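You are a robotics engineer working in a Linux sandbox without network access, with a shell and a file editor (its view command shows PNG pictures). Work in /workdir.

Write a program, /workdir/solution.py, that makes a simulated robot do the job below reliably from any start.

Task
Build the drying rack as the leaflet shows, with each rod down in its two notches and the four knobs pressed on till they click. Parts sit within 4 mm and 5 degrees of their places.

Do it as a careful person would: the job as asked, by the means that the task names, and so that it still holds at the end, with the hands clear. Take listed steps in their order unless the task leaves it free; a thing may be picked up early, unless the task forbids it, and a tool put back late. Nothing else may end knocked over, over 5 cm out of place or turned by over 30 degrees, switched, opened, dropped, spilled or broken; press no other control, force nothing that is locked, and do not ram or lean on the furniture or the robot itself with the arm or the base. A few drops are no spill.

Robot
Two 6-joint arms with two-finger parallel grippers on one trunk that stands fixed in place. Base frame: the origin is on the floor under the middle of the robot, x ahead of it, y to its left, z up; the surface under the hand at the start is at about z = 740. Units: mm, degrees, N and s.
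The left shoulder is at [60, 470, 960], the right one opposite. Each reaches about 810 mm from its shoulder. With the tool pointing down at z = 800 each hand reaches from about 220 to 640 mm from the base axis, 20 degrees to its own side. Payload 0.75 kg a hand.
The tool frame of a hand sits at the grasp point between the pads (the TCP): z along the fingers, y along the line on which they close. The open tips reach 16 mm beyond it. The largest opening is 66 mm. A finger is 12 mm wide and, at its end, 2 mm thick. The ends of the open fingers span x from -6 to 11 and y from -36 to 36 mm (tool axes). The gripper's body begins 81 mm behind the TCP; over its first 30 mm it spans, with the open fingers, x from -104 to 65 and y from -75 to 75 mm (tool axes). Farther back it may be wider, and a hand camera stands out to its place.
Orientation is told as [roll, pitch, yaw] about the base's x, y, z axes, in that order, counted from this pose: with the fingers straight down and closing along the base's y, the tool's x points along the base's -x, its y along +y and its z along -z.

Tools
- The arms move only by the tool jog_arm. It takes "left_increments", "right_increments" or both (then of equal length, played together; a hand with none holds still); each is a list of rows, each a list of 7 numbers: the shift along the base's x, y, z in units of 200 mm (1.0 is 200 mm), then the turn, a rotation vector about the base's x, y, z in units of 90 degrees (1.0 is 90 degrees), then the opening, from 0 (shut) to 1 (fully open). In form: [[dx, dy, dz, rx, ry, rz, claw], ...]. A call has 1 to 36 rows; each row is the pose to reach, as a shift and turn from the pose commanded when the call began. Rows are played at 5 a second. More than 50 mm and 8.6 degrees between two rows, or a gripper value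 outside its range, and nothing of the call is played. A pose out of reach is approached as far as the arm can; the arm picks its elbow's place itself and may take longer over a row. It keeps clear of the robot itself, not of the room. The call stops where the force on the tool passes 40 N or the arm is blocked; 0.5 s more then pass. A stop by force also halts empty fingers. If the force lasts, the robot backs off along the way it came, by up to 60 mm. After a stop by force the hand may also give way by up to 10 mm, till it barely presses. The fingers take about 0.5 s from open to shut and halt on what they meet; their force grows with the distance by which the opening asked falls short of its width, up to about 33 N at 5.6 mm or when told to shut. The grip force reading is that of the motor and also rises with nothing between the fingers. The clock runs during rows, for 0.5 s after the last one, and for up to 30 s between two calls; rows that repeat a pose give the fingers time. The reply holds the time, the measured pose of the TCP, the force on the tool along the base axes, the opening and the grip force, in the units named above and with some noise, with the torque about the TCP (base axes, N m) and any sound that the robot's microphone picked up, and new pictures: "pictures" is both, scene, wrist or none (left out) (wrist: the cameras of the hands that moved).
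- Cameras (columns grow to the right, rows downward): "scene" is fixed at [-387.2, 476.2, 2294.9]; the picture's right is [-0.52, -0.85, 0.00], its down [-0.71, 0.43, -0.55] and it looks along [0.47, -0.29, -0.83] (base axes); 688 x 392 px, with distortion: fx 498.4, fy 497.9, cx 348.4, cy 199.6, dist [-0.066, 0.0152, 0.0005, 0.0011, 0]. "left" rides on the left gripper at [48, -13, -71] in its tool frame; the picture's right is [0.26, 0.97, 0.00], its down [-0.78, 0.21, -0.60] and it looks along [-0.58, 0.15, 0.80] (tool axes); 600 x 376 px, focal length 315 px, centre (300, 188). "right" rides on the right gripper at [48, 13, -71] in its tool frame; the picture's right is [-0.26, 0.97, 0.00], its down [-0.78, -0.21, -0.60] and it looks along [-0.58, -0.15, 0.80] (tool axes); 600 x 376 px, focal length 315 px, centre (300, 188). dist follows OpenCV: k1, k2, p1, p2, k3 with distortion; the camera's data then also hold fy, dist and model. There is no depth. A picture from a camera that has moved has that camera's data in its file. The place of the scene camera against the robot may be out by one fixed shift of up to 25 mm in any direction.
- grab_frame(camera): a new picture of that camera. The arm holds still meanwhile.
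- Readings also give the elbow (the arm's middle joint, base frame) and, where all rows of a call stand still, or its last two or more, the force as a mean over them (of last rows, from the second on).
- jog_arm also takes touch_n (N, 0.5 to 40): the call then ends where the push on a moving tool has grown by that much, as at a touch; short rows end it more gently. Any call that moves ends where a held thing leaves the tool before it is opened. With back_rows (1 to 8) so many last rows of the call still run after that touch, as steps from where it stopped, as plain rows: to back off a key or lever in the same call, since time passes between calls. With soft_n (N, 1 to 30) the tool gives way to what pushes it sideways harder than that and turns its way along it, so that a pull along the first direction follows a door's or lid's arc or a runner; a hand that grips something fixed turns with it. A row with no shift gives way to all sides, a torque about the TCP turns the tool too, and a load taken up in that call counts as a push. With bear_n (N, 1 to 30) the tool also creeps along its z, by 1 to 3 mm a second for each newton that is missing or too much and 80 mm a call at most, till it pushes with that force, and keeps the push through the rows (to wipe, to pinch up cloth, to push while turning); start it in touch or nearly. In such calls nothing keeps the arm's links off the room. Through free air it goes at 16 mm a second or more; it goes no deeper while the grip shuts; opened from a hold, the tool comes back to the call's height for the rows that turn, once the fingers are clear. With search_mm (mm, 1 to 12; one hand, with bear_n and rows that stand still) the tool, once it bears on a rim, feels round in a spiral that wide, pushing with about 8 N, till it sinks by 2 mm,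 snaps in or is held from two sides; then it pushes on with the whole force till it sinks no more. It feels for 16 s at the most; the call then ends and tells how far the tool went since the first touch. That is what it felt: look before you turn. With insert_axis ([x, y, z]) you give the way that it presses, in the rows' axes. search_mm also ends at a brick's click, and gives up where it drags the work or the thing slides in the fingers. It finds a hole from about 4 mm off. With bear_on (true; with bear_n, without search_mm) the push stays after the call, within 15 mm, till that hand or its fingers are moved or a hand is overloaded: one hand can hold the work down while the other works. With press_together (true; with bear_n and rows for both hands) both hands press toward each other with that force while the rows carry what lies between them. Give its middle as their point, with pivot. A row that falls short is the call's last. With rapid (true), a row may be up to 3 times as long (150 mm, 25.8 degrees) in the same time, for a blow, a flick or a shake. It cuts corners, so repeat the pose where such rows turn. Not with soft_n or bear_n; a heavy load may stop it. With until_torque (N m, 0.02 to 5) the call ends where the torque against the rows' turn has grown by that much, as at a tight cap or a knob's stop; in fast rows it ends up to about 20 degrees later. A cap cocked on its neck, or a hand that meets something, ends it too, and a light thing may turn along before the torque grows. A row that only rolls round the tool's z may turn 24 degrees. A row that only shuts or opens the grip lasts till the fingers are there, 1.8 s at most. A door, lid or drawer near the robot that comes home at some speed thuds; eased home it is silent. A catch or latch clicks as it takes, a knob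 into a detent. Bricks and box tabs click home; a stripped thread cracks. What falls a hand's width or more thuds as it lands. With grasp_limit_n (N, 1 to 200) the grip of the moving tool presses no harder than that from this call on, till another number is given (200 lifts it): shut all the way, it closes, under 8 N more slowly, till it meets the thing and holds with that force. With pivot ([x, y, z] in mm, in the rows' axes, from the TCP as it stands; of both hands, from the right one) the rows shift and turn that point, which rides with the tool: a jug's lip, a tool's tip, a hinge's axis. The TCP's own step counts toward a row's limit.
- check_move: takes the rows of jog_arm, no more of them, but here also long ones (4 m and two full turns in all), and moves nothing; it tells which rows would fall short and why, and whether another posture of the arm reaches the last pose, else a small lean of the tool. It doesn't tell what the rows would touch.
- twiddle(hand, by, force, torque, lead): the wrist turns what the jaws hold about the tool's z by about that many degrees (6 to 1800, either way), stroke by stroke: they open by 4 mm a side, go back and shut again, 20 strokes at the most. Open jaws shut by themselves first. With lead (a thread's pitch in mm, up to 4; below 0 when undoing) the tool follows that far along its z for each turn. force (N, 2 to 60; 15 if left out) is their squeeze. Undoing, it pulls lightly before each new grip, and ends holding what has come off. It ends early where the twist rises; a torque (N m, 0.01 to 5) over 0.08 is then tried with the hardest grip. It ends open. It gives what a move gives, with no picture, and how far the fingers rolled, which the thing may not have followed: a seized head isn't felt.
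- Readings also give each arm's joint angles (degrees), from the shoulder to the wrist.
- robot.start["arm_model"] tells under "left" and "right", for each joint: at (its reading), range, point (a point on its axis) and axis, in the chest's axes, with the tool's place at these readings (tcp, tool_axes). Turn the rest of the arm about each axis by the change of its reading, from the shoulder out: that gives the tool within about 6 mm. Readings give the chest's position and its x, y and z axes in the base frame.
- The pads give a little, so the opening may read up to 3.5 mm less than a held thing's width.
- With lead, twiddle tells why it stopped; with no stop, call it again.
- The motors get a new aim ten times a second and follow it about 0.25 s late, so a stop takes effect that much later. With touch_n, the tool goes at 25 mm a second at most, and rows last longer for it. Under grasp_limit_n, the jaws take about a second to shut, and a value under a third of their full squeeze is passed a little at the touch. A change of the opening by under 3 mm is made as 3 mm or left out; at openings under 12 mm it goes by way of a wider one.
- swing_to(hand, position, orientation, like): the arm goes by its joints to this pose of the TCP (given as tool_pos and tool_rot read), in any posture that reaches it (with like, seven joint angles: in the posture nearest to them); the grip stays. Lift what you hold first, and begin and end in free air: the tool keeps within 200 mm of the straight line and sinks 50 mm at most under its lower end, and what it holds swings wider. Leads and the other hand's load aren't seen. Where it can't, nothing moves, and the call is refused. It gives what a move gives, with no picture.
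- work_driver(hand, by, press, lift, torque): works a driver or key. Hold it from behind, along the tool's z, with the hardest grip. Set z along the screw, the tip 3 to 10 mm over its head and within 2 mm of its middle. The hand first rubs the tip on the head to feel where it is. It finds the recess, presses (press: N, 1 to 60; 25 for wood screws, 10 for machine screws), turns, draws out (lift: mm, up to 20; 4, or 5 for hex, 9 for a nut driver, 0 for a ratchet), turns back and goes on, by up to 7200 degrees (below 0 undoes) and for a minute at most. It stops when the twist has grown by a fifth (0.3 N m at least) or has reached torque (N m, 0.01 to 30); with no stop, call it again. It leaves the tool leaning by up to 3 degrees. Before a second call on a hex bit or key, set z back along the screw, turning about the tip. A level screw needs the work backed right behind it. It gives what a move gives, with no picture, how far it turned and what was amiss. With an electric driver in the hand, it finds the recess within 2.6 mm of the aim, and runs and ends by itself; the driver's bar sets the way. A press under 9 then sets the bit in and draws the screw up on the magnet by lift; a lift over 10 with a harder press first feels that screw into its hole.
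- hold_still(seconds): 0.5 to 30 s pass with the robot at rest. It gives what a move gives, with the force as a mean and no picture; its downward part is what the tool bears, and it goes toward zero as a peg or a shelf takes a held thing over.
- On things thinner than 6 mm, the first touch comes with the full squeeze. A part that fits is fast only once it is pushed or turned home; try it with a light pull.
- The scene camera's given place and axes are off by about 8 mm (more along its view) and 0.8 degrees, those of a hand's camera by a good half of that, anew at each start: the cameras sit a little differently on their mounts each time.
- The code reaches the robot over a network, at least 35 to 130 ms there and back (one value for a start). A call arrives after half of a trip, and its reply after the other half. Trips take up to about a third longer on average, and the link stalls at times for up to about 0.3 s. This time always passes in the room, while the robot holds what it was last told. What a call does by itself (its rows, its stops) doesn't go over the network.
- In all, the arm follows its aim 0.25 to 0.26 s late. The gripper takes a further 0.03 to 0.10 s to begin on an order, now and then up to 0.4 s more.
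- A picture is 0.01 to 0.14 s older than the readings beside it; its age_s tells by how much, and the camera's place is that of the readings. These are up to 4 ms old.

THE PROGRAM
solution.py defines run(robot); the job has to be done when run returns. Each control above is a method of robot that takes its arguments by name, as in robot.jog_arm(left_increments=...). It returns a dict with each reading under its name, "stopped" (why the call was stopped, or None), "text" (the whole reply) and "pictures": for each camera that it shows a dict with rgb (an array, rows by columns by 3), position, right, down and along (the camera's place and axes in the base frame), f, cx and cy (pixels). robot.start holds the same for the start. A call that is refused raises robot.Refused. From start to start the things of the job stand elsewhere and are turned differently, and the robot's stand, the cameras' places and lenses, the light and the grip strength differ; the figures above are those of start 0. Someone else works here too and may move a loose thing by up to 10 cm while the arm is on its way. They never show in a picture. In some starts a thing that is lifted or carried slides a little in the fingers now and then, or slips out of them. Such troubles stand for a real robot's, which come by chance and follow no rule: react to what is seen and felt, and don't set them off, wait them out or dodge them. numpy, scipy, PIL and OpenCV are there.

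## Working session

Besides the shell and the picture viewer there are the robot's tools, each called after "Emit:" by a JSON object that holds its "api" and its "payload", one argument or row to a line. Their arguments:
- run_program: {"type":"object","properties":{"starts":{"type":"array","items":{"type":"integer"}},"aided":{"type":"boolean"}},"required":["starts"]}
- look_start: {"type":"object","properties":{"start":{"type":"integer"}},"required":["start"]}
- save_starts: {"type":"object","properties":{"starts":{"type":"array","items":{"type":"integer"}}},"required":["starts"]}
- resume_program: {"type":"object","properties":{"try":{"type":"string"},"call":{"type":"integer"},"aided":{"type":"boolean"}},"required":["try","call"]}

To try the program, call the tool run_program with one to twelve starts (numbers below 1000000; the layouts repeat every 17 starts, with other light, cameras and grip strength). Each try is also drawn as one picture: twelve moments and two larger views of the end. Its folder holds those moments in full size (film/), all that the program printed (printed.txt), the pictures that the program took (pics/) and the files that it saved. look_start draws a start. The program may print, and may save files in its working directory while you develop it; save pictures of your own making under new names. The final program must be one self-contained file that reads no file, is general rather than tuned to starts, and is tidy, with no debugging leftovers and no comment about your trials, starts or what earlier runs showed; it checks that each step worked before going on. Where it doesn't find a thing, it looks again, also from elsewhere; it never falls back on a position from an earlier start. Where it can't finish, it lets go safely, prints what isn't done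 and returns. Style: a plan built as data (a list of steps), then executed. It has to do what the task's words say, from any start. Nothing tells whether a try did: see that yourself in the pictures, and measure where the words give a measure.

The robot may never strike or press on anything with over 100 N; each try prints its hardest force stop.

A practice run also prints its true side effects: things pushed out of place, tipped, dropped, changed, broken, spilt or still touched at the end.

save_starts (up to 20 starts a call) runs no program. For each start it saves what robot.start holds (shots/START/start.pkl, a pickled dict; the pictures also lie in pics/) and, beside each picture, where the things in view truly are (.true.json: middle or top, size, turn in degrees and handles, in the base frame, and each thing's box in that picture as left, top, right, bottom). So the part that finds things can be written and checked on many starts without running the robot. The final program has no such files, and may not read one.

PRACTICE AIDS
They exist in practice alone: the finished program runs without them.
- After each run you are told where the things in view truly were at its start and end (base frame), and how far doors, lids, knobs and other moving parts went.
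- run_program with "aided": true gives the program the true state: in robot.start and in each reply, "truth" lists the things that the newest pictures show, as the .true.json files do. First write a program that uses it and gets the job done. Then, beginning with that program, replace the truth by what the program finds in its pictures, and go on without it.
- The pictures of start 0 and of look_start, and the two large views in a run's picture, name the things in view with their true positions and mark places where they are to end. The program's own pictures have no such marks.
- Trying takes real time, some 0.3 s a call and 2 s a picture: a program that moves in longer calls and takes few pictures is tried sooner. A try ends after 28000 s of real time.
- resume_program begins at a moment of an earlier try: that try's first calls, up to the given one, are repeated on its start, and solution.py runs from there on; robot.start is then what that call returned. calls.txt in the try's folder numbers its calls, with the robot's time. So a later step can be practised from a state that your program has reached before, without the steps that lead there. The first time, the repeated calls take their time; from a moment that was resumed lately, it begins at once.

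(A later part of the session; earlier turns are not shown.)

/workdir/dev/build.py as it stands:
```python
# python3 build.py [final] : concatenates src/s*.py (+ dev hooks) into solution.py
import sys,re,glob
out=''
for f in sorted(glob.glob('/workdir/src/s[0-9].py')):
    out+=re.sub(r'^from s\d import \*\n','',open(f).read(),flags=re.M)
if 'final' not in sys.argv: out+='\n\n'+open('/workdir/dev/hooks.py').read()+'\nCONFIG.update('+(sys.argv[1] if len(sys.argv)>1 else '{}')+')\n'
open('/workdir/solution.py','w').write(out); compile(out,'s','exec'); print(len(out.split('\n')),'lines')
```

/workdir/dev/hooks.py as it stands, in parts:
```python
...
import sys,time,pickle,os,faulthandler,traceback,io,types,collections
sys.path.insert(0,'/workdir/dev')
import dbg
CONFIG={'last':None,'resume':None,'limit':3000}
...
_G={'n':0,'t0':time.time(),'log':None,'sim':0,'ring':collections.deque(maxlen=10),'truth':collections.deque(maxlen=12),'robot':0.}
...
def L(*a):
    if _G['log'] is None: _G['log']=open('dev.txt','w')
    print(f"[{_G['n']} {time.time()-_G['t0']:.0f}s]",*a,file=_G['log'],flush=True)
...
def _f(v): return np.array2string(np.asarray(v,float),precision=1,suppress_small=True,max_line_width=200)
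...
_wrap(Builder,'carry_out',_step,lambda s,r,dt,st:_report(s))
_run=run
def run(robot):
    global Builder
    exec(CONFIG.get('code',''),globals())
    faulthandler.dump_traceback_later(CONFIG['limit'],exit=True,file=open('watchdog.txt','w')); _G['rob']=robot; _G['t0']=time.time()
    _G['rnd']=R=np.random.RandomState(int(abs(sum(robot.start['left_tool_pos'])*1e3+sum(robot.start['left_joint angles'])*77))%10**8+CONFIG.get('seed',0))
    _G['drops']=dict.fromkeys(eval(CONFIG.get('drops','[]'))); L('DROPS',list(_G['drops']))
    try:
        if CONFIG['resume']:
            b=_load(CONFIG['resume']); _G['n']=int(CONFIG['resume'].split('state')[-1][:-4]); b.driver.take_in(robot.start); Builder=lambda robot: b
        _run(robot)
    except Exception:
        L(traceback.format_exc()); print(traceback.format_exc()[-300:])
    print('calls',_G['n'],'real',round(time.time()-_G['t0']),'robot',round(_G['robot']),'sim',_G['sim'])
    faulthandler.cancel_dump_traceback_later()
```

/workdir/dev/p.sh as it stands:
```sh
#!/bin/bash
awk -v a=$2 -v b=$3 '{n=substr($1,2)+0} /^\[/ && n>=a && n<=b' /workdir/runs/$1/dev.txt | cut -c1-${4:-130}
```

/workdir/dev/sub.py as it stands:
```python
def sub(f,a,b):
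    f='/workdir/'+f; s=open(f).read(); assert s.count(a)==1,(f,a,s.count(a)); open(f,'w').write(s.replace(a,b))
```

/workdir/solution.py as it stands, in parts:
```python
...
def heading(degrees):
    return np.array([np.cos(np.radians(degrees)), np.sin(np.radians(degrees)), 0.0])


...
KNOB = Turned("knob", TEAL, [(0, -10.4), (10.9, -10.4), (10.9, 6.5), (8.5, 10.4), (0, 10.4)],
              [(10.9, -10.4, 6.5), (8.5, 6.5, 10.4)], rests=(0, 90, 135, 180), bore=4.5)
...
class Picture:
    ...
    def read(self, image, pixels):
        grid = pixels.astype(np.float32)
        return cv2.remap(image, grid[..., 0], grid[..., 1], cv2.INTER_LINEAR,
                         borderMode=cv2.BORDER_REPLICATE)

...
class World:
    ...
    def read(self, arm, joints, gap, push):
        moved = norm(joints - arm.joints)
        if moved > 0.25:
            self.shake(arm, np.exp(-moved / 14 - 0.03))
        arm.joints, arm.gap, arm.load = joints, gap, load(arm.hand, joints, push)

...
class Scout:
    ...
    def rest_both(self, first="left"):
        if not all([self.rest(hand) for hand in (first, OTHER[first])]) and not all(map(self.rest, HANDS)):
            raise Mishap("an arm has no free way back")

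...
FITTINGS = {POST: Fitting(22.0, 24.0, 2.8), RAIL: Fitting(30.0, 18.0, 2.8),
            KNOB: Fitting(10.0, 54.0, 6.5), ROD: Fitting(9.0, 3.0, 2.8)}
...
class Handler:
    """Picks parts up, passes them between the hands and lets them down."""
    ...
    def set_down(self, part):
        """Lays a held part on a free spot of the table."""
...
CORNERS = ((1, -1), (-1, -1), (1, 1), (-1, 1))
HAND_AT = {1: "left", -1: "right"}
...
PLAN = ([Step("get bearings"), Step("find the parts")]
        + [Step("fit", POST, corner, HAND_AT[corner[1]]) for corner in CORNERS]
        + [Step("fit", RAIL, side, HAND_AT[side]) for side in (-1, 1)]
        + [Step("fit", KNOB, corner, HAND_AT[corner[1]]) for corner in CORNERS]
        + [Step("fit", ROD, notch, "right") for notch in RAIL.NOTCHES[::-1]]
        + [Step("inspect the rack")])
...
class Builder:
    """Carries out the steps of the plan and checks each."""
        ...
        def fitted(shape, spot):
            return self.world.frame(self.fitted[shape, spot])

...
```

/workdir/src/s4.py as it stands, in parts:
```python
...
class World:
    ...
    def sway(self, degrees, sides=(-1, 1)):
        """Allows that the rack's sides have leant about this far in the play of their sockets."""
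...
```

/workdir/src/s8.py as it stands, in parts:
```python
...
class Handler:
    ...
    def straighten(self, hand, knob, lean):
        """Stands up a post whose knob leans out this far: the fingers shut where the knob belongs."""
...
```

```bash
cd /workdir; cat > /tmp/e4.py <<'E'
import sys; sys.path.insert(0,'/workdir/dev')
from sub import sub
sub('dev/hooks.py','''_run=run
''','''def _trick(name):
    T=_G.get('tricks',{})
    if T.get(name)==_G.get('step'): del T[name]; L('TRICK',name); return True
_fetch0=Handler.fetch
def _fetch(s,shape,hand,goals):
    p=_fetch0(s,shape,hand,goals)
    if _trick('setdown'): s.set_down(p); p=_fetch0(s,shape,hand,goals)
    return p
Handler.fetch=_fetch
_lower0=Handler.lower
def _lower(s,h,g,f):
    if f is FITTINGS[KNOB] and _trick('loose'): f=f._replace(push=3.)
    return _lower0(s,h,g,f)
Handler.lower=_lower
_carry0=Builder.carry_out
def _carry(s,st):
    _G['step']=PLAN.index(st); _G['b']=s
    if not s.unsettled and _trick('lean'):
        R=_G['rnd']; c=CORNERS[R.randint(4)]; way=heading(R.choice([90*c[1],90*c[1],-90*c[1],0,180]))*5; w=s.world; k=s.fitted[KNOB,c]; h=HAND_AT[c[1]]
        L('  push',c,_f(way)); keep=(w.sway,w.assume,s.scout.look); looks=[s.scout.look]
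        w.sway=w.assume=lambda *a: None; s.scout.look=lambda h: looks.pop()(h) if looks else None
        try: s.handler.straighten(h,k,-way)
        finally: del w.sway,w.assume,s.scout.look
        s.scout.rest_both(); w.sway(0.4)
    _carry0(s,st)
Builder.carry_out=_carry
_run=run
''')
sub('dev/hooks.py','''    try:
        if CONFIG['resume']:''','''    _G['tricks']=eval(CONFIG.get('tricks','{}')); L('TRICKS',_G['tricks'])
    try:
        if CONFIG['resume']:''')
E
python3 /tmp/e4.py; cp -r src src_v5; python3 dev/build.py "{'limit':5400,'tricks':\"dict(setdown=int(R.randint(2,17)),loose=int(R.randint(8,12)),lean=int(R.randint(12,18)))\"}" && python3 -m pyflakes solution.py 2>/dev/null | head; python3 -c "
import ast;ast.parse(open('solution.py').read())"
```

```text
2588 lines
```

Emit:
{"api": "run_program", "payload": {
  "starts": [200,201,202,203,204,206,207,210,213,214],
  "aided": true
}}

```text
start 200: the program ran to its end; ended at 1338 s after 724 calls; force stops 0; side effects: none; picture: runs/019_start200/film.png
truly, at the start (base frame, mm): rack base middle [396.0, -135.0, 760.0], turned -89.0 degrees; rack post middle [305.0, 249.0, 756.0], turned -90.0 degrees; rack post middle [305.0, 199.0, 756.0], turned -90.0 degrees; rack post middle [305.0, 149.0, 756.0], turned -90.0 degrees; rack post middle [305.0, 99.0, 756.0], turned -90.0 degrees; notched rail middle [435.0, 175.0, 758.0], turned 0.0 degrees; notched rail middle [483.0, 175.0, 758.0], turned 0.0 degrees; drying rod middle [370.0, -340.0, 754.0], turned -89.0 degrees; drying rod middle [371.0, -384.0, 754.0], turned -89.0 degrees; drying rod middle [371.0, -428.0, 754.0], turned -89.0 degrees; drying rod middle [372.0, -472.0, 754.0], turned -89.0 degrees; drying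 rod middle [372.0, -516.0, 754.0], turned -89.0 degrees; post knob middle [616.0, 167.0, 750.0], turned -48.0 degrees; post knob middle [559.0, 251.0, 751.0], turned 88.0 degrees; post knob middle [563.0, 110.0, 751.0], turned -92.0 degrees; post knob middle [676.0, 253.0, 750.0], turned 150.0 degrees
truly, at the end (base frame, mm): rack base middle [396.0, -135.0, 760.0], turned -89.0 degrees; rack post middle [488.0, -263.0, 853.0], turned 172.0 degrees; rack post middle [308.0, -267.0, 853.0], turned -123.0 degrees; rack post middle [484.0, -3.0, 853.0], turned -126.0 degrees; rack post middle [304.0, -6.0, 853.0], turned -157.0 degrees; notched rail middle [398.0, -265.0, 928.0], turned 91.0 degrees; notched rail middle [393.0, -4.0, 928.0], turned 91.0 degrees; drying rod middle [370.0, -341.0, 754.0], turned -89.0 degrees; drying rod middle [428.0, -134.0, 933.0], turned 1.0 degrees; drying rod middle [371.0, -429.0, 754.0], turned -89.0 degrees; drying rod middle [395.0, -136.0, 933.0], turned 1.0 degrees; drying rod middle [460.0, -133.0, 933.0], turned 1.0 degrees; post knob middle [484.0, -3.0, 949.0], turned -36.0 degrees; post knob middle [488.0, -264.0, 949.0], turned -35.0 degrees; post knob middle [308.0, -267.0, 949.0], turned -93.0 degrees; post knob middle [303.0, -6.0, 949.0], turned 104.0 degrees
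                                                        ~~~~~~^^^^^^^^^
  File "solution.py", line 2442, in _dumps
    def _dumps(o): b=io.BytesIO(); _P(b).dump(o); return b.getvalue()
                                   ~~~~~~~~~~^^^
AttributeError: Can't get local object '_carry.<locals>.<lambda>'

calls 724 real 1617 robot 1452 sim 1337.6

start 201: the program ran to its end; ended at 1123 s after 608 calls; force stops 0; side effects: none; picture: runs/019_start201/film.png
truly, at the start (base frame, mm): rack base middle [405.0, -80.0, 760.0], turned -90.0 degrees; rack post middle [305.0, 299.0, 756.0], turned -90.0 degrees; rack post middle [305.0, 249.0, 756.0], turned -90.0 degrees; rack post middle [305.0, 199.0, 756.0], turned -90.0 degrees; rack post middle [305.0, 149.0, 756.0], turned -90.0 degrees; notched rail middle [435.0, 225.0, 758.0], turned 0.0 degrees; notched rail middle [483.0, 225.0, 758.0], turned 0.0 degrees; drying rod middle [375.0, -288.0, 754.0], turned -90.0 degrees; drying rod middle [375.0, -332.0, 754.0], turned -90.0 degrees; drying rod middle [375.0, -376.0, 754.0], turned -90.0 degrees; drying rod middle [375.0, -420.0, 754.0], turned -90.0 degrees; drying rod middle [375.0, -464.0, 754.0], turned -90.0 degrees; post knob middle [649.0, 310.0, 750.0], turned 86.0 degrees; post knob middle [566.0, 214.0, 750.0], turned 23.0 degrees; post knob middle [588.0, 323.0, 750.0], turned 169.0 degrees; post knob middle [530.0, 150.0, 758.0], turned -90.0 degrees
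truly, at the end (base frame, mm): rack base middle [405.0, -80.0, 760.0], turned -90.0 degrees; rack post middle [315.0, -210.0, 853.0], turned -113.0 degrees; rack post middle [495.0, -211.0, 853.0], turned -173.0 degrees; rack post middle [495.0, 51.0, 853.0], turned -127.0 degrees; rack post middle [315.0, 50.0, 853.0], turned -142.0 degrees; notched rail middle [405.0, -211.0, 928.0], turned -90.0 degrees; notched rail middle [405.0, 51.0, 928.0], turned 91.0 degrees; drying rod middle [375.0, -288.0, 754.0], turned -90.0 degrees; drying rod middle [375.0, -332.0, 754.0], turned -90.0 degrees; drying rod middle [375.0, -376.0, 754.0], turned -90.0 degrees; drying rod middle [375.0, -420.0, 754.0], turned -90.0 degrees; drying rod middle [469.0, -79.0, 933.0], turned 0.0 degrees; post knob middle [495.0, 52.0, 949.0], turned 87.0 degrees; post knob middle [315.0, -210.0, 949.0], turned -7.0 degrees; post knob middle [495.0, -212.0, 949.0], turned -161.0 degrees; post knob middle [315.0, 50.0, 949.0], turned -120.0 degrees
                                                        ~~~~~~^^^^^^^^^
  File "solution.py", line 2442, in _dumps
    def _dumps(o): b=io.BytesIO(); _P(b).dump(o); return b.getvalue()
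                                   ~~~~~~~~~~^^^
AttributeError: Can't get local object '_carry.<locals>.<lambda>'

calls 608 real 1384 robot 1225 sim 1122.7

start 202: the program ran to its end; ended at 1327 s after 727 calls; force stops 0; side effects: none; picture: runs/019_start202/film.png
truly, at the start (base frame, mm): rack base middle [444.0, -85.0, 760.0], turned -91.0 degrees; rack post middle [355.0, 299.0, 756.0], turned -90.0 degrees; rack post middle [355.0, 249.0, 756.0], turned -90.0 degrees; rack post middle [355.0, 199.0, 756.0], turned -90.0 degrees; rack post middle [355.0, 149.0, 756.0], turned -90.0 degrees; notched rail middle [485.0, 225.0, 758.0], turned 0.0 degrees; notched rail middle [533.0, 225.0, 758.0], turned 0.0 degrees; drying rod middle [425.0, -288.0, 754.0], turned -90.0 degrees; drying rod middle [425.0, -332.0, 754.0], turned -90.0 degrees; drying rod middle [425.0, -376.0, 754.0], turned -90.0 degrees; drying rod middle [425.0, -420.0, 754.0], turned -90.0 degrees; drying rod middle [425.0, -464.0, 754.0], turned -90.0 degrees; post knob middle [731.0, 270.0, 750.0], turned 135.0 degrees; post knob middle [750.0, 323.0, 750.0], turned 9.0 degrees; post knob middle [635.0, 248.0, 750.0], turned -137.0 degrees; post knob middle [590.0, 194.0, 758.0], turned -76.0 degrees
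truly, at the end (base frame, mm): rack base middle [444.0, -85.0, 760.0], turned -91.0 degrees; rack post middle [532.0, -216.0, 853.0], turned -172.0 degrees; rack post middle [352.0, -213.0, 853.0], turned -158.0 degrees; rack post middle [535.0, 45.0, 853.0], turned -126.0 degrees; rack post middle [355.0, 47.0, 853.0], turned -141.0 degrees; notched rail middle [442.0, -215.0, 928.0], turned 89.0 degrees; notched rail middle [445.0, 45.0, 928.0], turned 89.0 degrees; drying rod middle [425.0, -288.0, 754.0], turned -90.0 degrees; drying rod middle [425.0, -332.0, 754.0], turned -90.0 degrees; drying rod middle [444.0, -86.0, 933.0], turned -1.0 degrees; drying rod middle [476.0, -84.0, 933.0], turned -1.0 degrees; drying rod middle [508.0, -86.0, 933.0], turned -1.0 degrees; post knob middle [535.0, 45.0, 949.0], turned 124.0 degrees; post knob middle [355.0, 47.0, 949.0], turned -49.0 degrees; post knob middle [352.0, -214.0, 949.0], turned -137.0 degrees; post knob middle [532.0, -216.0, 949.0], turned -44.0 degrees
544 Trying again to fit the knob at (1, 1): the knob does not go in
                                                        ~~~~~~^^^^^^^^^
  File "solution.py", line 2442, in _dumps
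    def _dumps(o): b=io.BytesIO(); _P(b).dump(o); return b.getvalue()
                                   ~~~~~~~~~~^^^
AttributeError: Can't get local object '_carry.<locals>.<lambda>'

calls 727 real 1657 robot 1498 sim 1326.5

start 203: the program ran to its end; ended at 1166 s after 664 calls; force stops 0; side effects: none; picture: runs/019_start203/film.png
truly, at the start (base frame, mm): rack base middle [405.0, 20.0, 760.0], turned -90.0 degrees; rack post middle [305.0, 399.0, 756.0], turned -90.0 degrees; rack post middle [305.0, 349.0, 756.0], turned -90.0 degrees; rack post middle [305.0, 299.0, 756.0], turned -90.0 degrees; rack post middle [305.0, 249.0, 756.0], turned -90.0 degrees; notched rail middle [435.0, 325.0, 758.0], turned 0.0 degrees; notched rail middle [483.0, 325.0, 758.0], turned 0.0 degrees; drying rod middle [375.0, -188.0, 754.0], turned -90.0 degrees; drying rod middle [375.0, -232.0, 754.0], turned -90.0 degrees; drying rod middle [375.0, -276.0, 754.0], turned -90.0 degrees; drying rod middle [375.0, -320.0, 754.0], turned -90.0 degrees; drying rod middle [375.0, -364.0, 754.0], turned -90.0 degrees; post knob middle [579.0, 438.0, 750.0], turned -46.0 degrees; post knob middle [677.0, 252.0, 750.0], turned 57.0 degrees; post knob middle [603.0, 303.0, 750.0], turned 144.0 degrees; post knob middle [578.0, 260.0, 750.0], turned -94.0 degrees
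truly, at the end (base frame, mm): rack base middle [405.0, 20.0, 760.0], turned -90.0 degrees; rack post middle [315.0, 150.0, 853.0], turned -141.0 degrees; rack post middle [315.0, -110.0, 853.0], turned -165.0 degrees; rack post middle [495.0, -110.0, 853.0], turned -160.0 degrees; notched rail middle [405.0, -110.0, 928.0], turned 90.0 degrees; notched rail middle [405.0, 151.0, 928.0], turned 90.0 degrees; drying rod middle [375.0, -188.0, 754.0], turned -90.0 degrees; drying rod middle [375.0, -232.0, 754.0], turned -90.0 degrees; drying rod middle [375.0, -276.0, 754.0], turned -90.0 degrees; drying rod middle [375.0, -320.0, 754.0], turned -90.0 degrees; drying rod middle [375.0, -364.0, 754.0], turned -90.0 degrees; post knob middle [495.0, -110.0, 949.0], turned -32.0 degrees; post knob middle [315.0, 150.0, 949.0], turned 28.0 degrees; post knob middle [315.0, -110.0, 949.0], turned -112.0 degrees; post board middle [375.0, 324.0, 746.0], turned -90.0 degrees; rod board middle [375.0, -275.0, 746.0], turned -90.0 degrees
90 Trying again to fit the post at (1, -1): the left arm was stopped: stopped in row 6 (left hand): the held thing left the tool; the commanded pose is now the measured one
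                                                        ~~~~~~^^^^^^^^^
  File "solution.py", line 2442, in _dumps
    def _dumps(o): b=io.BytesIO(); _P(b).dump(o); return b.getvalue()
                                   ~~~~~~~~~~^^^
AttributeError: Can't get local object '_carry.<locals>.<lambda>'

calls 664 real 1423 robot 1268 sim 1166.0

start 204: the program ran to its end; ended at 1228 s after 653 calls; force stops 0; side effects: none; picture: runs/019_start204/film.png
truly, at the start (base frame, mm): rack base middle [397.0, -33.0, 760.0], turned -90.0 degrees; rack post middle [355.0, 349.0, 756.0], turned -90.0 degrees; rack post middle [355.0, 299.0, 756.0], turned -90.0 degrees; rack post middle [355.0, 249.0, 756.0], turned -90.0 degrees; rack post middle [355.0, 199.0, 756.0], turned -90.0 degrees; notched rail middle [485.0, 275.0, 758.0], turned 0.0 degrees; notched rail middle [533.0, 275.0, 758.0], turned 0.0 degrees; drying rod middle [425.0, -238.0, 754.0], turned -90.0 degrees; drying rod middle [425.0, -282.0, 754.0], turned -90.0 degrees; drying rod middle [425.0, -326.0, 754.0], turned -90.0 degrees; drying rod middle [425.0, -370.0, 754.0], turned -90.0 degrees; drying rod middle [425.0, -414.0, 754.0], turned -90.0 degrees; post knob middle [627.0, 367.0, 750.0], turned -128.0 degrees; post knob middle [613.0, 278.0, 751.0], turned -77.0 degrees; post knob middle [744.0, 233.0, 750.0], turned -59.0 degrees; post knob middle [641.0, 217.0, 750.0], turned 175.0 degrees
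truly, at the end (base frame, mm): rack base middle [397.0, -33.0, 760.0], turned -90.0 degrees; rack post middle [488.0, -163.0, 853.0], turned 147.0 degrees; rack post middle [308.0, -163.0, 853.0], turned -155.0 degrees; rack post middle [487.0, 97.0, 853.0], turned -126.0 degrees; rack post middle [307.0, 97.0, 853.0], turned -140.0 degrees; notched rail middle [397.0, 98.0, 928.0], turned 90.0 degrees; notched rail middle [398.0, -163.0, 928.0], turned 90.0 degrees; drying rod middle [425.0, -238.0, 754.0], turned -90.0 degrees; drying rod middle [425.0, -282.0, 754.0], turned -90.0 degrees; drying rod middle [425.0, -326.0, 754.0], turned -90.0 degrees; drying rod middle [425.0, -370.0, 754.0], turned -90.0 degrees; drying rod middle [462.0, -33.0, 933.0], turned 0.0 degrees; post knob middle [308.0, -163.0, 949.0], turned -158.0 degrees; post knob middle [488.0, -163.0, 949.0], turned -74.0 degrees; post knob middle [487.0, 97.0, 949.0], turned 126.0 degrees; post board middle [425.0, 274.0, 746.0], turned -90.0 degrees
322 Trying again to fit the rail at 1: the rail is not where it was
                                                        ~~~~~~^^^^^^^^^
  File "solution.py", line 2442, in _dumps
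    def _dumps(o): b=io.BytesIO(); _P(b).dump(o); return b.getvalue()
                                   ~~~~~~~~~~^^^
AttributeError: Can't get local object '_carry.<locals>.<lambda>'

calls 653 real 1472 robot 1314 sim 1228.1

start 206: the program ran to its end; ended at 1002 s after 554 calls; force stops 0; side effects: none; picture: runs/019_start206/film.png
truly, at the start (base frame, mm): rack base middle [458.0, -38.0, 760.0], turned -86.0 degrees; rack post middle [355.0, 349.0, 756.0], turned -90.0 degrees; rack post middle [355.0, 299.0, 756.0], turned -90.0 degrees; rack post middle [355.0, 249.0, 756.0], turned -90.0 degrees; rack post middle [355.0, 199.0, 756.0], turned -90.0 degrees; notched rail middle [485.0, 275.0, 758.0], turned 0.0 degrees; notched rail middle [533.0, 275.0, 758.0], turned 0.0 degrees; drying rod middle [425.0, -238.0, 754.0], turned -90.0 degrees; drying rod middle [425.0, -282.0, 754.0], turned -90.0 degrees; drying rod middle [425.0, -326.0, 754.0], turned -90.0 degrees; drying rod middle [425.0, -370.0, 754.0], turned -90.0 degrees; drying rod middle [425.0, -414.0, 754.0], turned -90.0 degrees; post knob middle [643.0, 266.0, 750.0], turned 39.0 degrees; post knob middle [577.0, 386.0, 758.0], turned -91.0 degrees; post knob middle [623.0, 255.0, 751.0], turned -143.0 degrees; post knob middle [642.0, 330.0, 750.0], turned -70.0 degrees
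truly, at the end (base frame, mm): rack base middle [458.0, -38.0, 760.0], turned -86.0 degrees; rack post middle [558.0, -161.0, 853.0], turned -169.0 degrees; rack post middle [539.0, 98.0, 853.0], turned -112.0 degrees; rack post middle [359.0, 85.0, 853.0], turned -127.0 degrees; notched rail middle [468.0, -167.0, 928.0], turned -86.0 degrees; notched rail middle [449.0, 92.0, 928.0], turned 94.0 degrees; drying rod middle [425.0, -238.0, 754.0], turned -90.0 degrees; drying rod middle [425.0, -282.0, 754.0], turned -90.0 degrees; drying rod middle [425.0, -326.0, 754.0], turned -90.0 degrees; drying rod middle [425.0, -370.0, 754.0], turned -90.0 degrees; post knob middle [539.0, 98.0, 949.0], turned -6.0 degrees; post knob middle [558.0, -161.0, 949.0], turned -76.0 degrees; post knob middle [359.0, 85.0, 949.0], turned -102.0 degrees; rack leaflet middle [757.0, -89.0, 873.0], turned -104.0 degrees; rod board middle [425.0, -325.0, 746.0], turned -90.0 degrees; post board middle [425.0, 275.0, 746.0], turned -90.0 degrees
                                                        ~~~~~~^^^^^^^^^
  File "solution.py", line 2442, in _dumps
    def _dumps(o): b=io.BytesIO(); _P(b).dump(o); return b.getvalue()
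                                   ~~~~~~~~~~^^^
AttributeError: Can't get local object '_carry.<locals>.<lambda>'

calls 554 real 1246 robot 1092 sim 1002.2

start 207: the program ran to its end; ended at 1304 s after 736 calls; force stops 1, the hardest at 40 N; side effects: none; picture: runs/019_start207/film.png
truly, at the start (base frame, mm): rack base middle [390.0, 12.0, 760.0], turned -88.0 degrees; rack post middle [305.0, 399.0, 756.0], turned -90.0 degrees; rack post middle [305.0, 349.0, 756.0], turned -90.0 degrees; rack post middle [305.0, 299.0, 756.0], turned -90.0 degrees; rack post middle [305.0, 249.0, 756.0], turned -90.0 degrees; notched rail middle [435.0, 325.0, 758.0], turned 0.0 degrees; notched rail middle [483.0, 325.0, 758.0], turned 0.0 degrees; drying rod middle [375.0, -188.0, 754.0], turned -90.0 degrees; drying rod middle [375.0, -232.0, 754.0], turned -90.0 degrees; drying rod middle [375.0, -276.0, 754.0], turned -90.0 degrees; drying rod middle [375.0, -320.0, 754.0], turned -90.0 degrees; drying rod middle [375.0, -364.0, 754.0], turned -90.0 degrees; post knob middle [543.0, 402.0, 758.0], turned -16.0 degrees; post knob middle [590.0, 298.0, 750.0], turned -117.0 degrees; post knob middle [566.0, 354.0, 750.0], turned 152.0 degrees; post knob middle [682.0, 317.0, 750.0], turned 39.0 degrees
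truly, at the end (base frame, mm): rack base middle [390.0, 12.0, 760.0], turned -88.0 degrees; rack post middle [295.0, 138.0, 853.0], turned -144.0 degrees; rack post middle [305.0, -121.0, 853.0], turned -160.0 degrees; rack post middle [485.0, -114.0, 853.0], turned -160.0 degrees; rack post middle [474.0, 146.0, 853.0], turned -115.0 degrees; notched rail middle [395.0, -117.0, 928.0], turned 92.0 degrees; notched rail middle [384.0, 143.0, 928.0], turned 92.0 degrees; drying rod middle [375.0, -188.0, 754.0], turned -90.0 degrees; drying rod middle [375.0, -232.0, 754.0], turned -90.0 degrees; drying rod middle [375.0, -276.0, 754.0], turned -90.0 degrees; drying rod middle [375.0, -320.0, 754.0], turned -90.0 degrees; drying rod middle [454.0, 15.0, 933.0], turned 2.0 degrees; post knob middle [485.0, -114.0, 949.0], turned -15.0 degrees; post knob middle [474.0, 146.0, 949.0], turned -149.0 degrees; post knob middle [305.0, -121.0, 949.0], turned 136.0 degrees; post knob middle [295.0, 138.0, 949.0], turned -21.0 degrees
479 590 Trying again to fit the knob at (1, 1): the knob does not go in
                                                        ~~~~~~^^^^^^^^^
  File "solution.py", line 2442, in _dumps
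    def _dumps(o): b=io.BytesIO(); _P(b).dump(o); return b.getvalue()
                                   ~~~~~~~~~~^^^
AttributeError: Can't get local object '_carry.<locals>.<lambda>'

calls 736 real 1601 robot 1437 sim 1304.3

start 210: the program ran to its end; ended at 1116 s after 639 calls; force stops 0; side effects: none; picture: runs/019_start210/film.png
truly, at the start (base frame, mm): rack base middle [346.0, -36.0, 760.0], turned -90.0 degrees; rack post middle [305.0, 349.0, 756.0], turned -90.0 degrees; rack post middle [305.0, 299.0, 756.0], turned -90.0 degrees; rack post middle [305.0, 249.0, 756.0], turned -90.0 degrees; rack post middle [305.0, 199.0, 756.0], turned -90.0 degrees; notched rail middle [435.0, 275.0, 758.0], turned 0.0 degrees; notched rail middle [483.0, 275.0, 758.0], turned 0.0 degrees; drying rod middle [375.0, -238.0, 754.0], turned -90.0 degrees; drying rod middle [375.0, -282.0, 754.0], turned -90.0 degrees; drying rod middle [375.0, -326.0, 754.0], turned -90.0 degrees; drying rod middle [375.0, -370.0, 754.0], turned -90.0 degrees; drying rod middle [375.0, -414.0, 754.0], turned -90.0 degrees; post knob middle [536.0, 297.0, 758.0], turned -138.0 degrees; post knob middle [571.0, 210.0, 750.0], turned -177.0 degrees; post knob middle [624.0, 236.0, 750.0], turned -77.0 degrees; post knob middle [712.0, 258.0, 750.0], turned 173.0 degrees
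truly, at the end (base frame, mm): rack base middle [346.0, -36.0, 760.0], turned -90.0 degrees; rack post middle [436.0, 94.0, 853.0], turned -126.0 degrees; rack post middle [437.0, -166.0, 853.0], turned -171.0 degrees; rack post middle [256.0, -166.0, 853.0], turned -112.0 degrees; rack post middle [256.0, 94.0, 853.0], turned -157.0 degrees; notched rail middle [346.0, 94.0, 928.0], turned 90.0 degrees; notched rail middle [347.0, -166.0, 928.0], turned 90.0 degrees; drying rod middle [375.0, -238.0, 754.0], turned -90.0 degrees; drying rod middle [375.0, -282.0, 754.0], turned -90.0 degrees; drying rod middle [410.0, -34.0, 933.0], turned 0.0 degrees; drying rod middle [375.0, -370.0, 754.0], turned -90.0 degrees; drying rod middle [375.0, -414.0, 754.0], turned -90.0 degrees; post knob middle [437.0, -166.0, 949.0], turned -122.0 degrees; post knob middle [256.0, -166.0, 949.0], turned 168.0 degrees; post knob middle [436.0, 94.0, 949.0], turned -107.0 degrees; post knob middle [256.0, 94.0, 949.0], turned 53.0 degrees
                                                        ~~~~~~^^^^^^^^^
  File "solution.py", line 2442, in _dumps
    def _dumps(o): b=io.BytesIO(); _P(b).dump(o); return b.getvalue()
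                                   ~~~~~~~~~~^^^
AttributeError: Can't get local object '_carry.<locals>.<lambda>'

calls 639 real 1401 robot 1219 sim 1115.8

start 213: the program ran to its end; ended at 1452 s after 759 calls; force stops 0; side effects: none; picture: runs/019_start213/film.png
truly, at the start (base frame, mm): rack base middle [398.0, 15.0, 760.0], turned -92.0 degrees; rack post middle [305.0, 399.0, 756.0], turned -90.0 degrees; rack post middle [305.0, 349.0, 756.0], turned -90.0 degrees; rack post middle [305.0, 299.0, 756.0], turned -90.0 degrees; rack post middle [305.0, 249.0, 756.0], turned -90.0 degrees; notched rail middle [435.0, 325.0, 758.0], turned 0.0 degrees; notched rail middle [483.0, 325.0, 758.0], turned 0.0 degrees; drying rod middle [375.0, -188.0, 754.0], turned -90.0 degrees; drying rod middle [375.0, -232.0, 754.0], turned -90.0 degrees; drying rod middle [375.0, -276.0, 754.0], turned -90.0 degrees; drying rod middle [375.0, -320.0, 754.0], turned -90.0 degrees; drying rod middle [375.0, -364.0, 754.0], turned -90.0 degrees; post knob middle [623.0, 339.0, 750.0], turned 47.0 degrees; post knob middle [592.0, 284.0, 750.0], turned -29.0 degrees; post knob middle [570.0, 340.0, 750.0], turned -127.0 degrees; post knob middle [708.0, 376.0, 750.0], turned 116.0 degrees
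truly, at the end (base frame, mm): rack base middle [398.0, 15.0, 760.0], turned -92.0 degrees; rack post middle [493.0, 142.0, 853.0], turned -124.0 degrees; rack post middle [304.0, -111.0, 853.0], turned -153.0 degrees; rack post middle [313.0, 148.0, 853.0], turned -125.0 degrees; notched rail middle [394.0, -114.0, 928.0], turned -92.0 degrees; notched rail middle [404.0, 145.0, 928.0], turned 88.0 degrees; drying rod middle [375.0, -190.0, 754.0], turned -90.0 degrees; drying rod middle [399.0, 16.0, 933.0], turned -2.0 degrees; drying rod middle [431.0, 15.0, 933.0], turned -2.0 degrees; drying rod middle [463.0, 13.0, 933.0], turned -2.0 degrees; drying rod middle [367.0, 18.0, 933.0], turned -2.0 degrees; post knob middle [304.0, -111.0, 949.0], turned -43.0 degrees; post knob middle [313.0, 149.0, 949.0], turned 116.0 degrees; post board middle [375.0, 325.0, 746.0], turned -90.0 degrees; rod board middle [375.0, -278.0, 746.0], turned -90.0 degrees
281 Trying again to fit the rail at -1: the rail is not where it was
700 Trying again to fit the rod at -32.0: the rod is not where it was
                                                        ~~~~~~^^^^^^^^^
  File "solution.py", line 2442, in _dumps
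    def _dumps(o): b=io.BytesIO(); _P(b).dump(o); return b.getvalue()
                                   ~~~~~~~~~~^^^
AttributeError: Can't get local object '_carry.<locals>.<lambda>'

calls 759 real 1691 robot 1507 sim 1451.5

start 214: the program ran to its end; ended at 1163 s after 620 calls; force stops 0; side effects: none; picture: runs/019_start214/film.png
truly, at the start (base frame, mm): rack base middle [343.0, -45.0, 760.0], turned -90.0 degrees; rack post middle [305.0, 349.0, 756.0], turned -90.0 degrees; rack post middle [305.0, 299.0, 756.0], turned -90.0 degrees; rack post middle [305.0, 249.0, 756.0], turned -90.0 degrees; rack post middle [305.0, 199.0, 756.0], turned -90.0 degrees; notched rail middle [435.0, 275.0, 758.0], turned 0.0 degrees; notched rail middle [483.0, 275.0, 758.0], turned 0.0 degrees; drying rod middle [375.0, -238.0, 754.0], turned -90.0 degrees; drying rod middle [375.0, -282.0, 754.0], turned -90.0 degrees; drying rod middle [375.0, -326.0, 754.0], turned -90.0 degrees; drying rod middle [375.0, -370.0, 754.0], turned -90.0 degrees; drying rod middle [375.0, -414.0, 754.0], turned -90.0 degrees; post knob middle [660.0, 263.0, 750.0], turned -134.0 degrees; post knob middle [590.0, 212.0, 750.0], turned 166.0 degrees; post knob middle [640.0, 355.0, 750.0], turned -35.0 degrees; post knob middle [530.0, 200.0, 758.0], turned -90.0 degrees
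truly, at the end (base frame, mm): rack base middle [343.0, -45.0, 760.0], turned -90.0 degrees; rack post middle [254.0, 86.0, 853.0], turned -153.0 degrees; rack post middle [432.0, -175.0, 853.0], turned 177.0 degrees; rack post middle [434.0, 84.0, 853.0], turned -126.0 degrees; rack post middle [252.0, -174.0, 853.0], turned -110.0 degrees; notched rail middle [344.0, 84.0, 928.0], turned 90.0 degrees; notched rail middle [342.0, -174.0, 928.0], turned 90.0 degrees; drying rod middle [375.0, -238.0, 754.0], turned -90.0 degrees; drying rod middle [375.0, -282.0, 754.0], turned -90.0 degrees; drying rod middle [375.0, -326.0, 754.0], turned -90.0 degrees; drying rod middle [375.0, -370.0, 754.0], turned -90.0 degrees; drying rod middle [375.0, -414.0, 754.0], turned -90.0 degrees; post knob middle [254.0, 86.0, 949.0], turned -164.0 degrees; post knob middle [434.0, 84.0, 949.0], turned -66.0 degrees; post knob middle [432.0, -175.0, 949.0], turned -76.0 degrees; rod board middle [375.0, -325.0, 746.0], turned -90.0 degrees
                                                        ~~~~~~^^^^^^^^^
  File "solution.py", line 2442, in _dumps
    def _dumps(o): b=io.BytesIO(); _P(b).dump(o); return b.getvalue()
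                                   ~~~~~~~~~~^^^
AttributeError: Can't get local object '_carry.<locals>.<lambda>'

calls 620 real 1461 robot 1284 sim 1163.3
```

```bash
cd /workdir; for r in runs/019_*; do echo == $r; grep "TRICK \|MISHAP\|PRESS\|SETDOWN\|STRAIGHTEN" $r/dev.txt | cut -c1-90 | tr '\n' ';' | sed 's/ [0-9]*s\]/]/g; s/the //g' | cut -c1-420; echo; done; echo; dev/p.sh 019_start207 462 500 125 | grep -v "travel" | sed 's/pos[0-9]*:[0-9.]* *//g; s/lea-1:[0-9.]* //'
```

```text
== runs/019_start200
[234] TRICK setdown;[234] SETDOWN;[525] TRICK loose;[535] PRESS;[721] TRICK lean;[721] STRAIGHTEN right [ 5. -0. -0.] TRUE 720:[-0.3 -0.6] 720:[-0.3 -0.4] 720:[0.3 0;

== runs/019_start201
[161] TRICK setdown;[161] SETDOWN;[464] TRICK loose;[474] PRESS;[605] TRICK lean;[605] STRAIGHTEN left [ 5. -0. -0.] TRUE 603:[ 0. -2.] 603:[0. 0.] 603:[0. 2.] 584:[;

== runs/019_start202
[508] TRICK loose;[544] MISHAP knob does not go in;[724] TRICK lean;[724] STRAIGHTEN left [ 5. -0. -0.] TRUE 722:[0.3 0.6] 722:[ 0.3 -0.6] 722:[-1.3  1.;

== runs/019_start203
[90] MISHAP left arm was stopped: stopped in row 6 (left hand): held thing le;[551] TRICK loose;[560] PRESS;[661] TRICK lean;[661] STRAIGHTEN left [-0. -5. -0.] TRUE 659:[0. 0.] 659:[0. 0.] 659:[1. 0.] 659:[0.;

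== runs/019_start204
[105] TRICK setdown;[105] SETDOWN;[322] MISHAP rail is not where it was;[540] TRICK loose;[551] PRESS;[650] TRICK lean;[650] STRAIGHTEN left [ 5. -0. -0.] TRUE 649:[1. 0.] 649:[1. 0.] 649:[0. 0.] 649:[-1;

== runs/019_start206
[435] TRICK loose;[445] PRESS;[551] TRICK lean;[551] STRAIGHTEN right [-0.  5. -0.] TRUE 549:[1.2 0.3] 549:[ 0.7 -0.1] 549:[0.3 0. ;

== runs/019_start207
[284] TRICK setdown;[284] SETDOWN;[479] MISHAP right arm was stopped: stopped in row 4 (right hand): force on ;[483] PRESS;[541] TRICK loose;[590] MISHAP knob does not go in;[733] TRICK lean;[733] STRAIGHTEN right [-0.  5. -0.] TRUE 731:[0.5 0.8] 731:[0.4 0. ] 731:[-1.4  1. ;

== runs/019_start210
[394] TRICK loose;[404] PRESS;[547] TRICK setdown;[547] SETDOWN;[636] TRICK lean;[636] STRAIGHTEN left [-5. -0. -0.] TRUE 634:[1. 0.] 634:[0. 0.] 634:[0. 0.] 634:[0.;

== runs/019_start213
[196] TRICK setdown;[196] SETDOWN;[281] MISHAP rail is not where it was;[422] TRICK loose;[432] PRESS;[650] STRAIGHTEN right [2.4 1.4 0. ] TRUE 650:[0.6 0.1] 650:[-0.5  0.8] 650:[0.5 0.2;[659] STRAIGHTENED lean [ 1.1 -0.5] [ 0.2 -0.2] [ 0.3 -0.8] [ 0.1 -1. ] TRUE 659:[0.;[700] MISHAP rod is not where it was;[756] TRICK lean;[756] STRAIGHTEN left [-0.  5. -0.] TRUE 755:[0.6 0.1] 755:[0.5 0.8] 755:[0.5 0.2] 7;

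== runs/019_start214
[465] TRICK setdown;[465] SETDOWN;[551] TRICK loose;[560] PRESS;[617] TRICK lean;[617] STRAIGHTEN right [-0.  5. -0.] TRUE 615:[-1.  0.] 615:[-1.  1.] 615:[ 1. -1.] ;


[462 1035s]   jog r 5r [ 301.6 -128.7  969.7] F [-2.  -1.1  1.6] gap 20.9 
[463 1037s]   jog r 4r [ 302.9 -129.2  963.7] F [-2.  -0.9  1.7] gap 20.9 
[464 1037s]   look left rai4:0.94 kno7:0.91 rod12:0.66 rod14:1.00
[464 1037s]     held [ 4.  -0.2 11. ] [-57.3  -0.1   0.7] sd vs base [0.4 0.4 0.3 0.4 0.4 1. ]
[465 1039s]   jog r 3r [ 301.8 -127.6  962.8] F [-1.4 -1.3 -0.2] gap 20.9 
[466 1040s]   jog r 3r [ 303.  -127.8  966.6] F [-1.1 -0.7  1.5] gap 20.9 
[466 1040s]  settle right miss [-0.  -0.1 -1.4] [-0.8  0.3 -0.3]
[467 1041s]   look left rai4:0.96 kno7:0.94 rod12:0.67 rod14:0.94
[467 1041s]     held [ 4.  -0.2 11. ] [-57.3   0.    0.5] sd vs base [0.4 0.4 0.3 0.4 0.3 1. ]
[467 1041s] LOWER [-0.  -0.3 14.1  1.  -0.5  0. ] goal [ 303.  -127.7  952.4]
[468 1043s]   jog r 5r [ 303.4 -128.1  958.7] F [-0.9 -1.7 -0.7] gap 20.9 
[469 1045s]   jog r 5r [ 303.7 -128.1  954. ] F [-0.3 -0.9  2.6] gap 20.9 
[470 1048s]   jog r 3r [ 303.5 -127.8  953.9] F [-1.2 -0.1  2.5] gap 20.9 
[471 1052s]   jog r 5r [ 303.8 -128.1  954.1] F [-0.6  0.   8. ] gap 20.9 push 6
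[472 1055s]   jog r 5r [ 304.  -128.2  954.5] F [-0.1  0.9 10.5] gap 20.9 push 12
[473 1059s]   jog r 5r [ 304.1 -128.3  954.5] F [-0.8 -1.4 18.7] gap 20.9 push 18
[474 1063s]   jog r 5r [ 303.1 -127.9  952.5] F [ 1.5  0.5 20.4] gap 20.9 push 24
[475 1067s]   jog r 5r [ 304.7 -128.4  953.1] F [-0.9 -1.3 15.6] gap 20.9 push 30
[476 1071s]   jog r 5r [ 304.  -129.7  950.9] F [-0.1  0.6 32.7] gap 20.6 push 36
[477 1074s]   jog r 4r [ 305.3 -127.3  951.2] F [-1.3 -1.1 19.5] gap 20.6 push 39
[478 1078s]   jog r 5r [ 301.6 -129.7  951.3] F [ 0.9  1.3 28.3] gap 20.4 push 45
[479 1082s]   jog r 4r [ 304.7 -125.1  952.3] F [-0.4 -0.5  2.8] gap 20.4 push 48 stopped in row 4 (right hand): the force on
[479 1082s] MISHAP the right arm was stopped: stopped in row 4 (right hand): the force on the tool passed its limit at 40 N (
[479 1082s] MISFIT knob 4.6
[480 1085s]   jog r 3r [ 304.6 -124.7  948.3] F [-0.5  0.4 -0.4] gap 35.5 
[481 1088s]   jog r 8r [ 284.7 -163.6  954.9] F [ 1.   1.8 -2. ] gap 35.5 
[482 1088s]   look left rai4:0.94 kno7:1.00 rod12:0.78 rod14:0.84
[483 1089s]   look right rai4:0.92 kno7:0.97 kno8:1.00
[483 1089s] MISFIT knob 1.4
[483 1089s] PRESS
[484 1089s]   swi r 0r [ 284.7 -164.1  955.9] F [ 1.  -0.3 -0.2] gap 35.5 
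[485 1094s]   jog r 24r [ 309.6 -116.8 1015. ] F [-2.8 -3.9 -1.7] gap 35.5 
[486 1094s]   look right bas-2:0.92 rai4:0.77 kno7:0.99 rod10:1.00 rod12:1.00 rod14:1.00
[487 1095s]   jog r 3r [ 309.3 -115.7 1015.4] F [-2.5 -3.  -1.7] gap 0.0 
[488 1097s]   jog r 8r [ 310.2 -115.8  989.3] F [0.  1.1 2.5] gap 0.0 
[488 1097s]  settle right miss [ 0.1  0.5 -0.4] [ 0.1 -0.1  0.2]
[488 1097s] LOWER [-0.1 -0.5 14.4 -0.1  0.1 -0.2] goal [ 310.3 -115.3  974.9]
[489 1098s]   jog r 5r [ 311.2 -114.6  984.8] F [0.  0.2 0.7] gap 0.0 
[490 1100s]   jog r 5r [ 310.3 -114.8  980.3] F [2.4 3.4 0. ] gap 0.0 
[491 1102s]   jog r 5r [ 311.2 -114.6  977.1] F [1.1 2.  9. ] gap 0.0 
[492 1105s]   jog r 4r [ 310.9 -115.2  977. ] F [ 2.1  3.  10. ] gap 0.0 
[493 1109s]   jog r 5r [ 310.1 -115.6  977. ] F [-1.1 -2.2  4.3] gap 0.0 push 6
[494 1113s]   jog r 5r [ 310.8 -113.9  977. ] F [-0.3  0.1  9.7] gap 0.0 push 12
[495 1117s]   jog r 5r [ 310.4 -115.   976.7] F [-1.1 -1.1 13.1] gap 0.0 push 18
[496 1120s]   jog r 5r [ 310.7 -115.1  976.5] F [-0.6 -0.6 17. ] gap 0.0 push 24
[497 1124s]   jog r 5r [ 309.7 -115.5  975.6] F [ 0.8  0.8 30. ] gap 0.0 push 30 heard: snap
[498 1130s]   jog r 13r [ 308.6 -115.6  976. ] F [-0.4  0.8  4.3] gap 0.0 
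[498 1130s] LOWERED left 0.7 [-1.7 -0.3  1.1 -0.2  0.1  0.2]
[499 1133s]   jog r 7r [ 308.9 -115.4 1014.5] F [ 0.3 -0.2 -2. ] gap 0.0 
[500 1135s]   jog r 3r [ 308.8 -115.3 1015.1] F [ 1.1  2.1 -0.3] gap 36.0 
```

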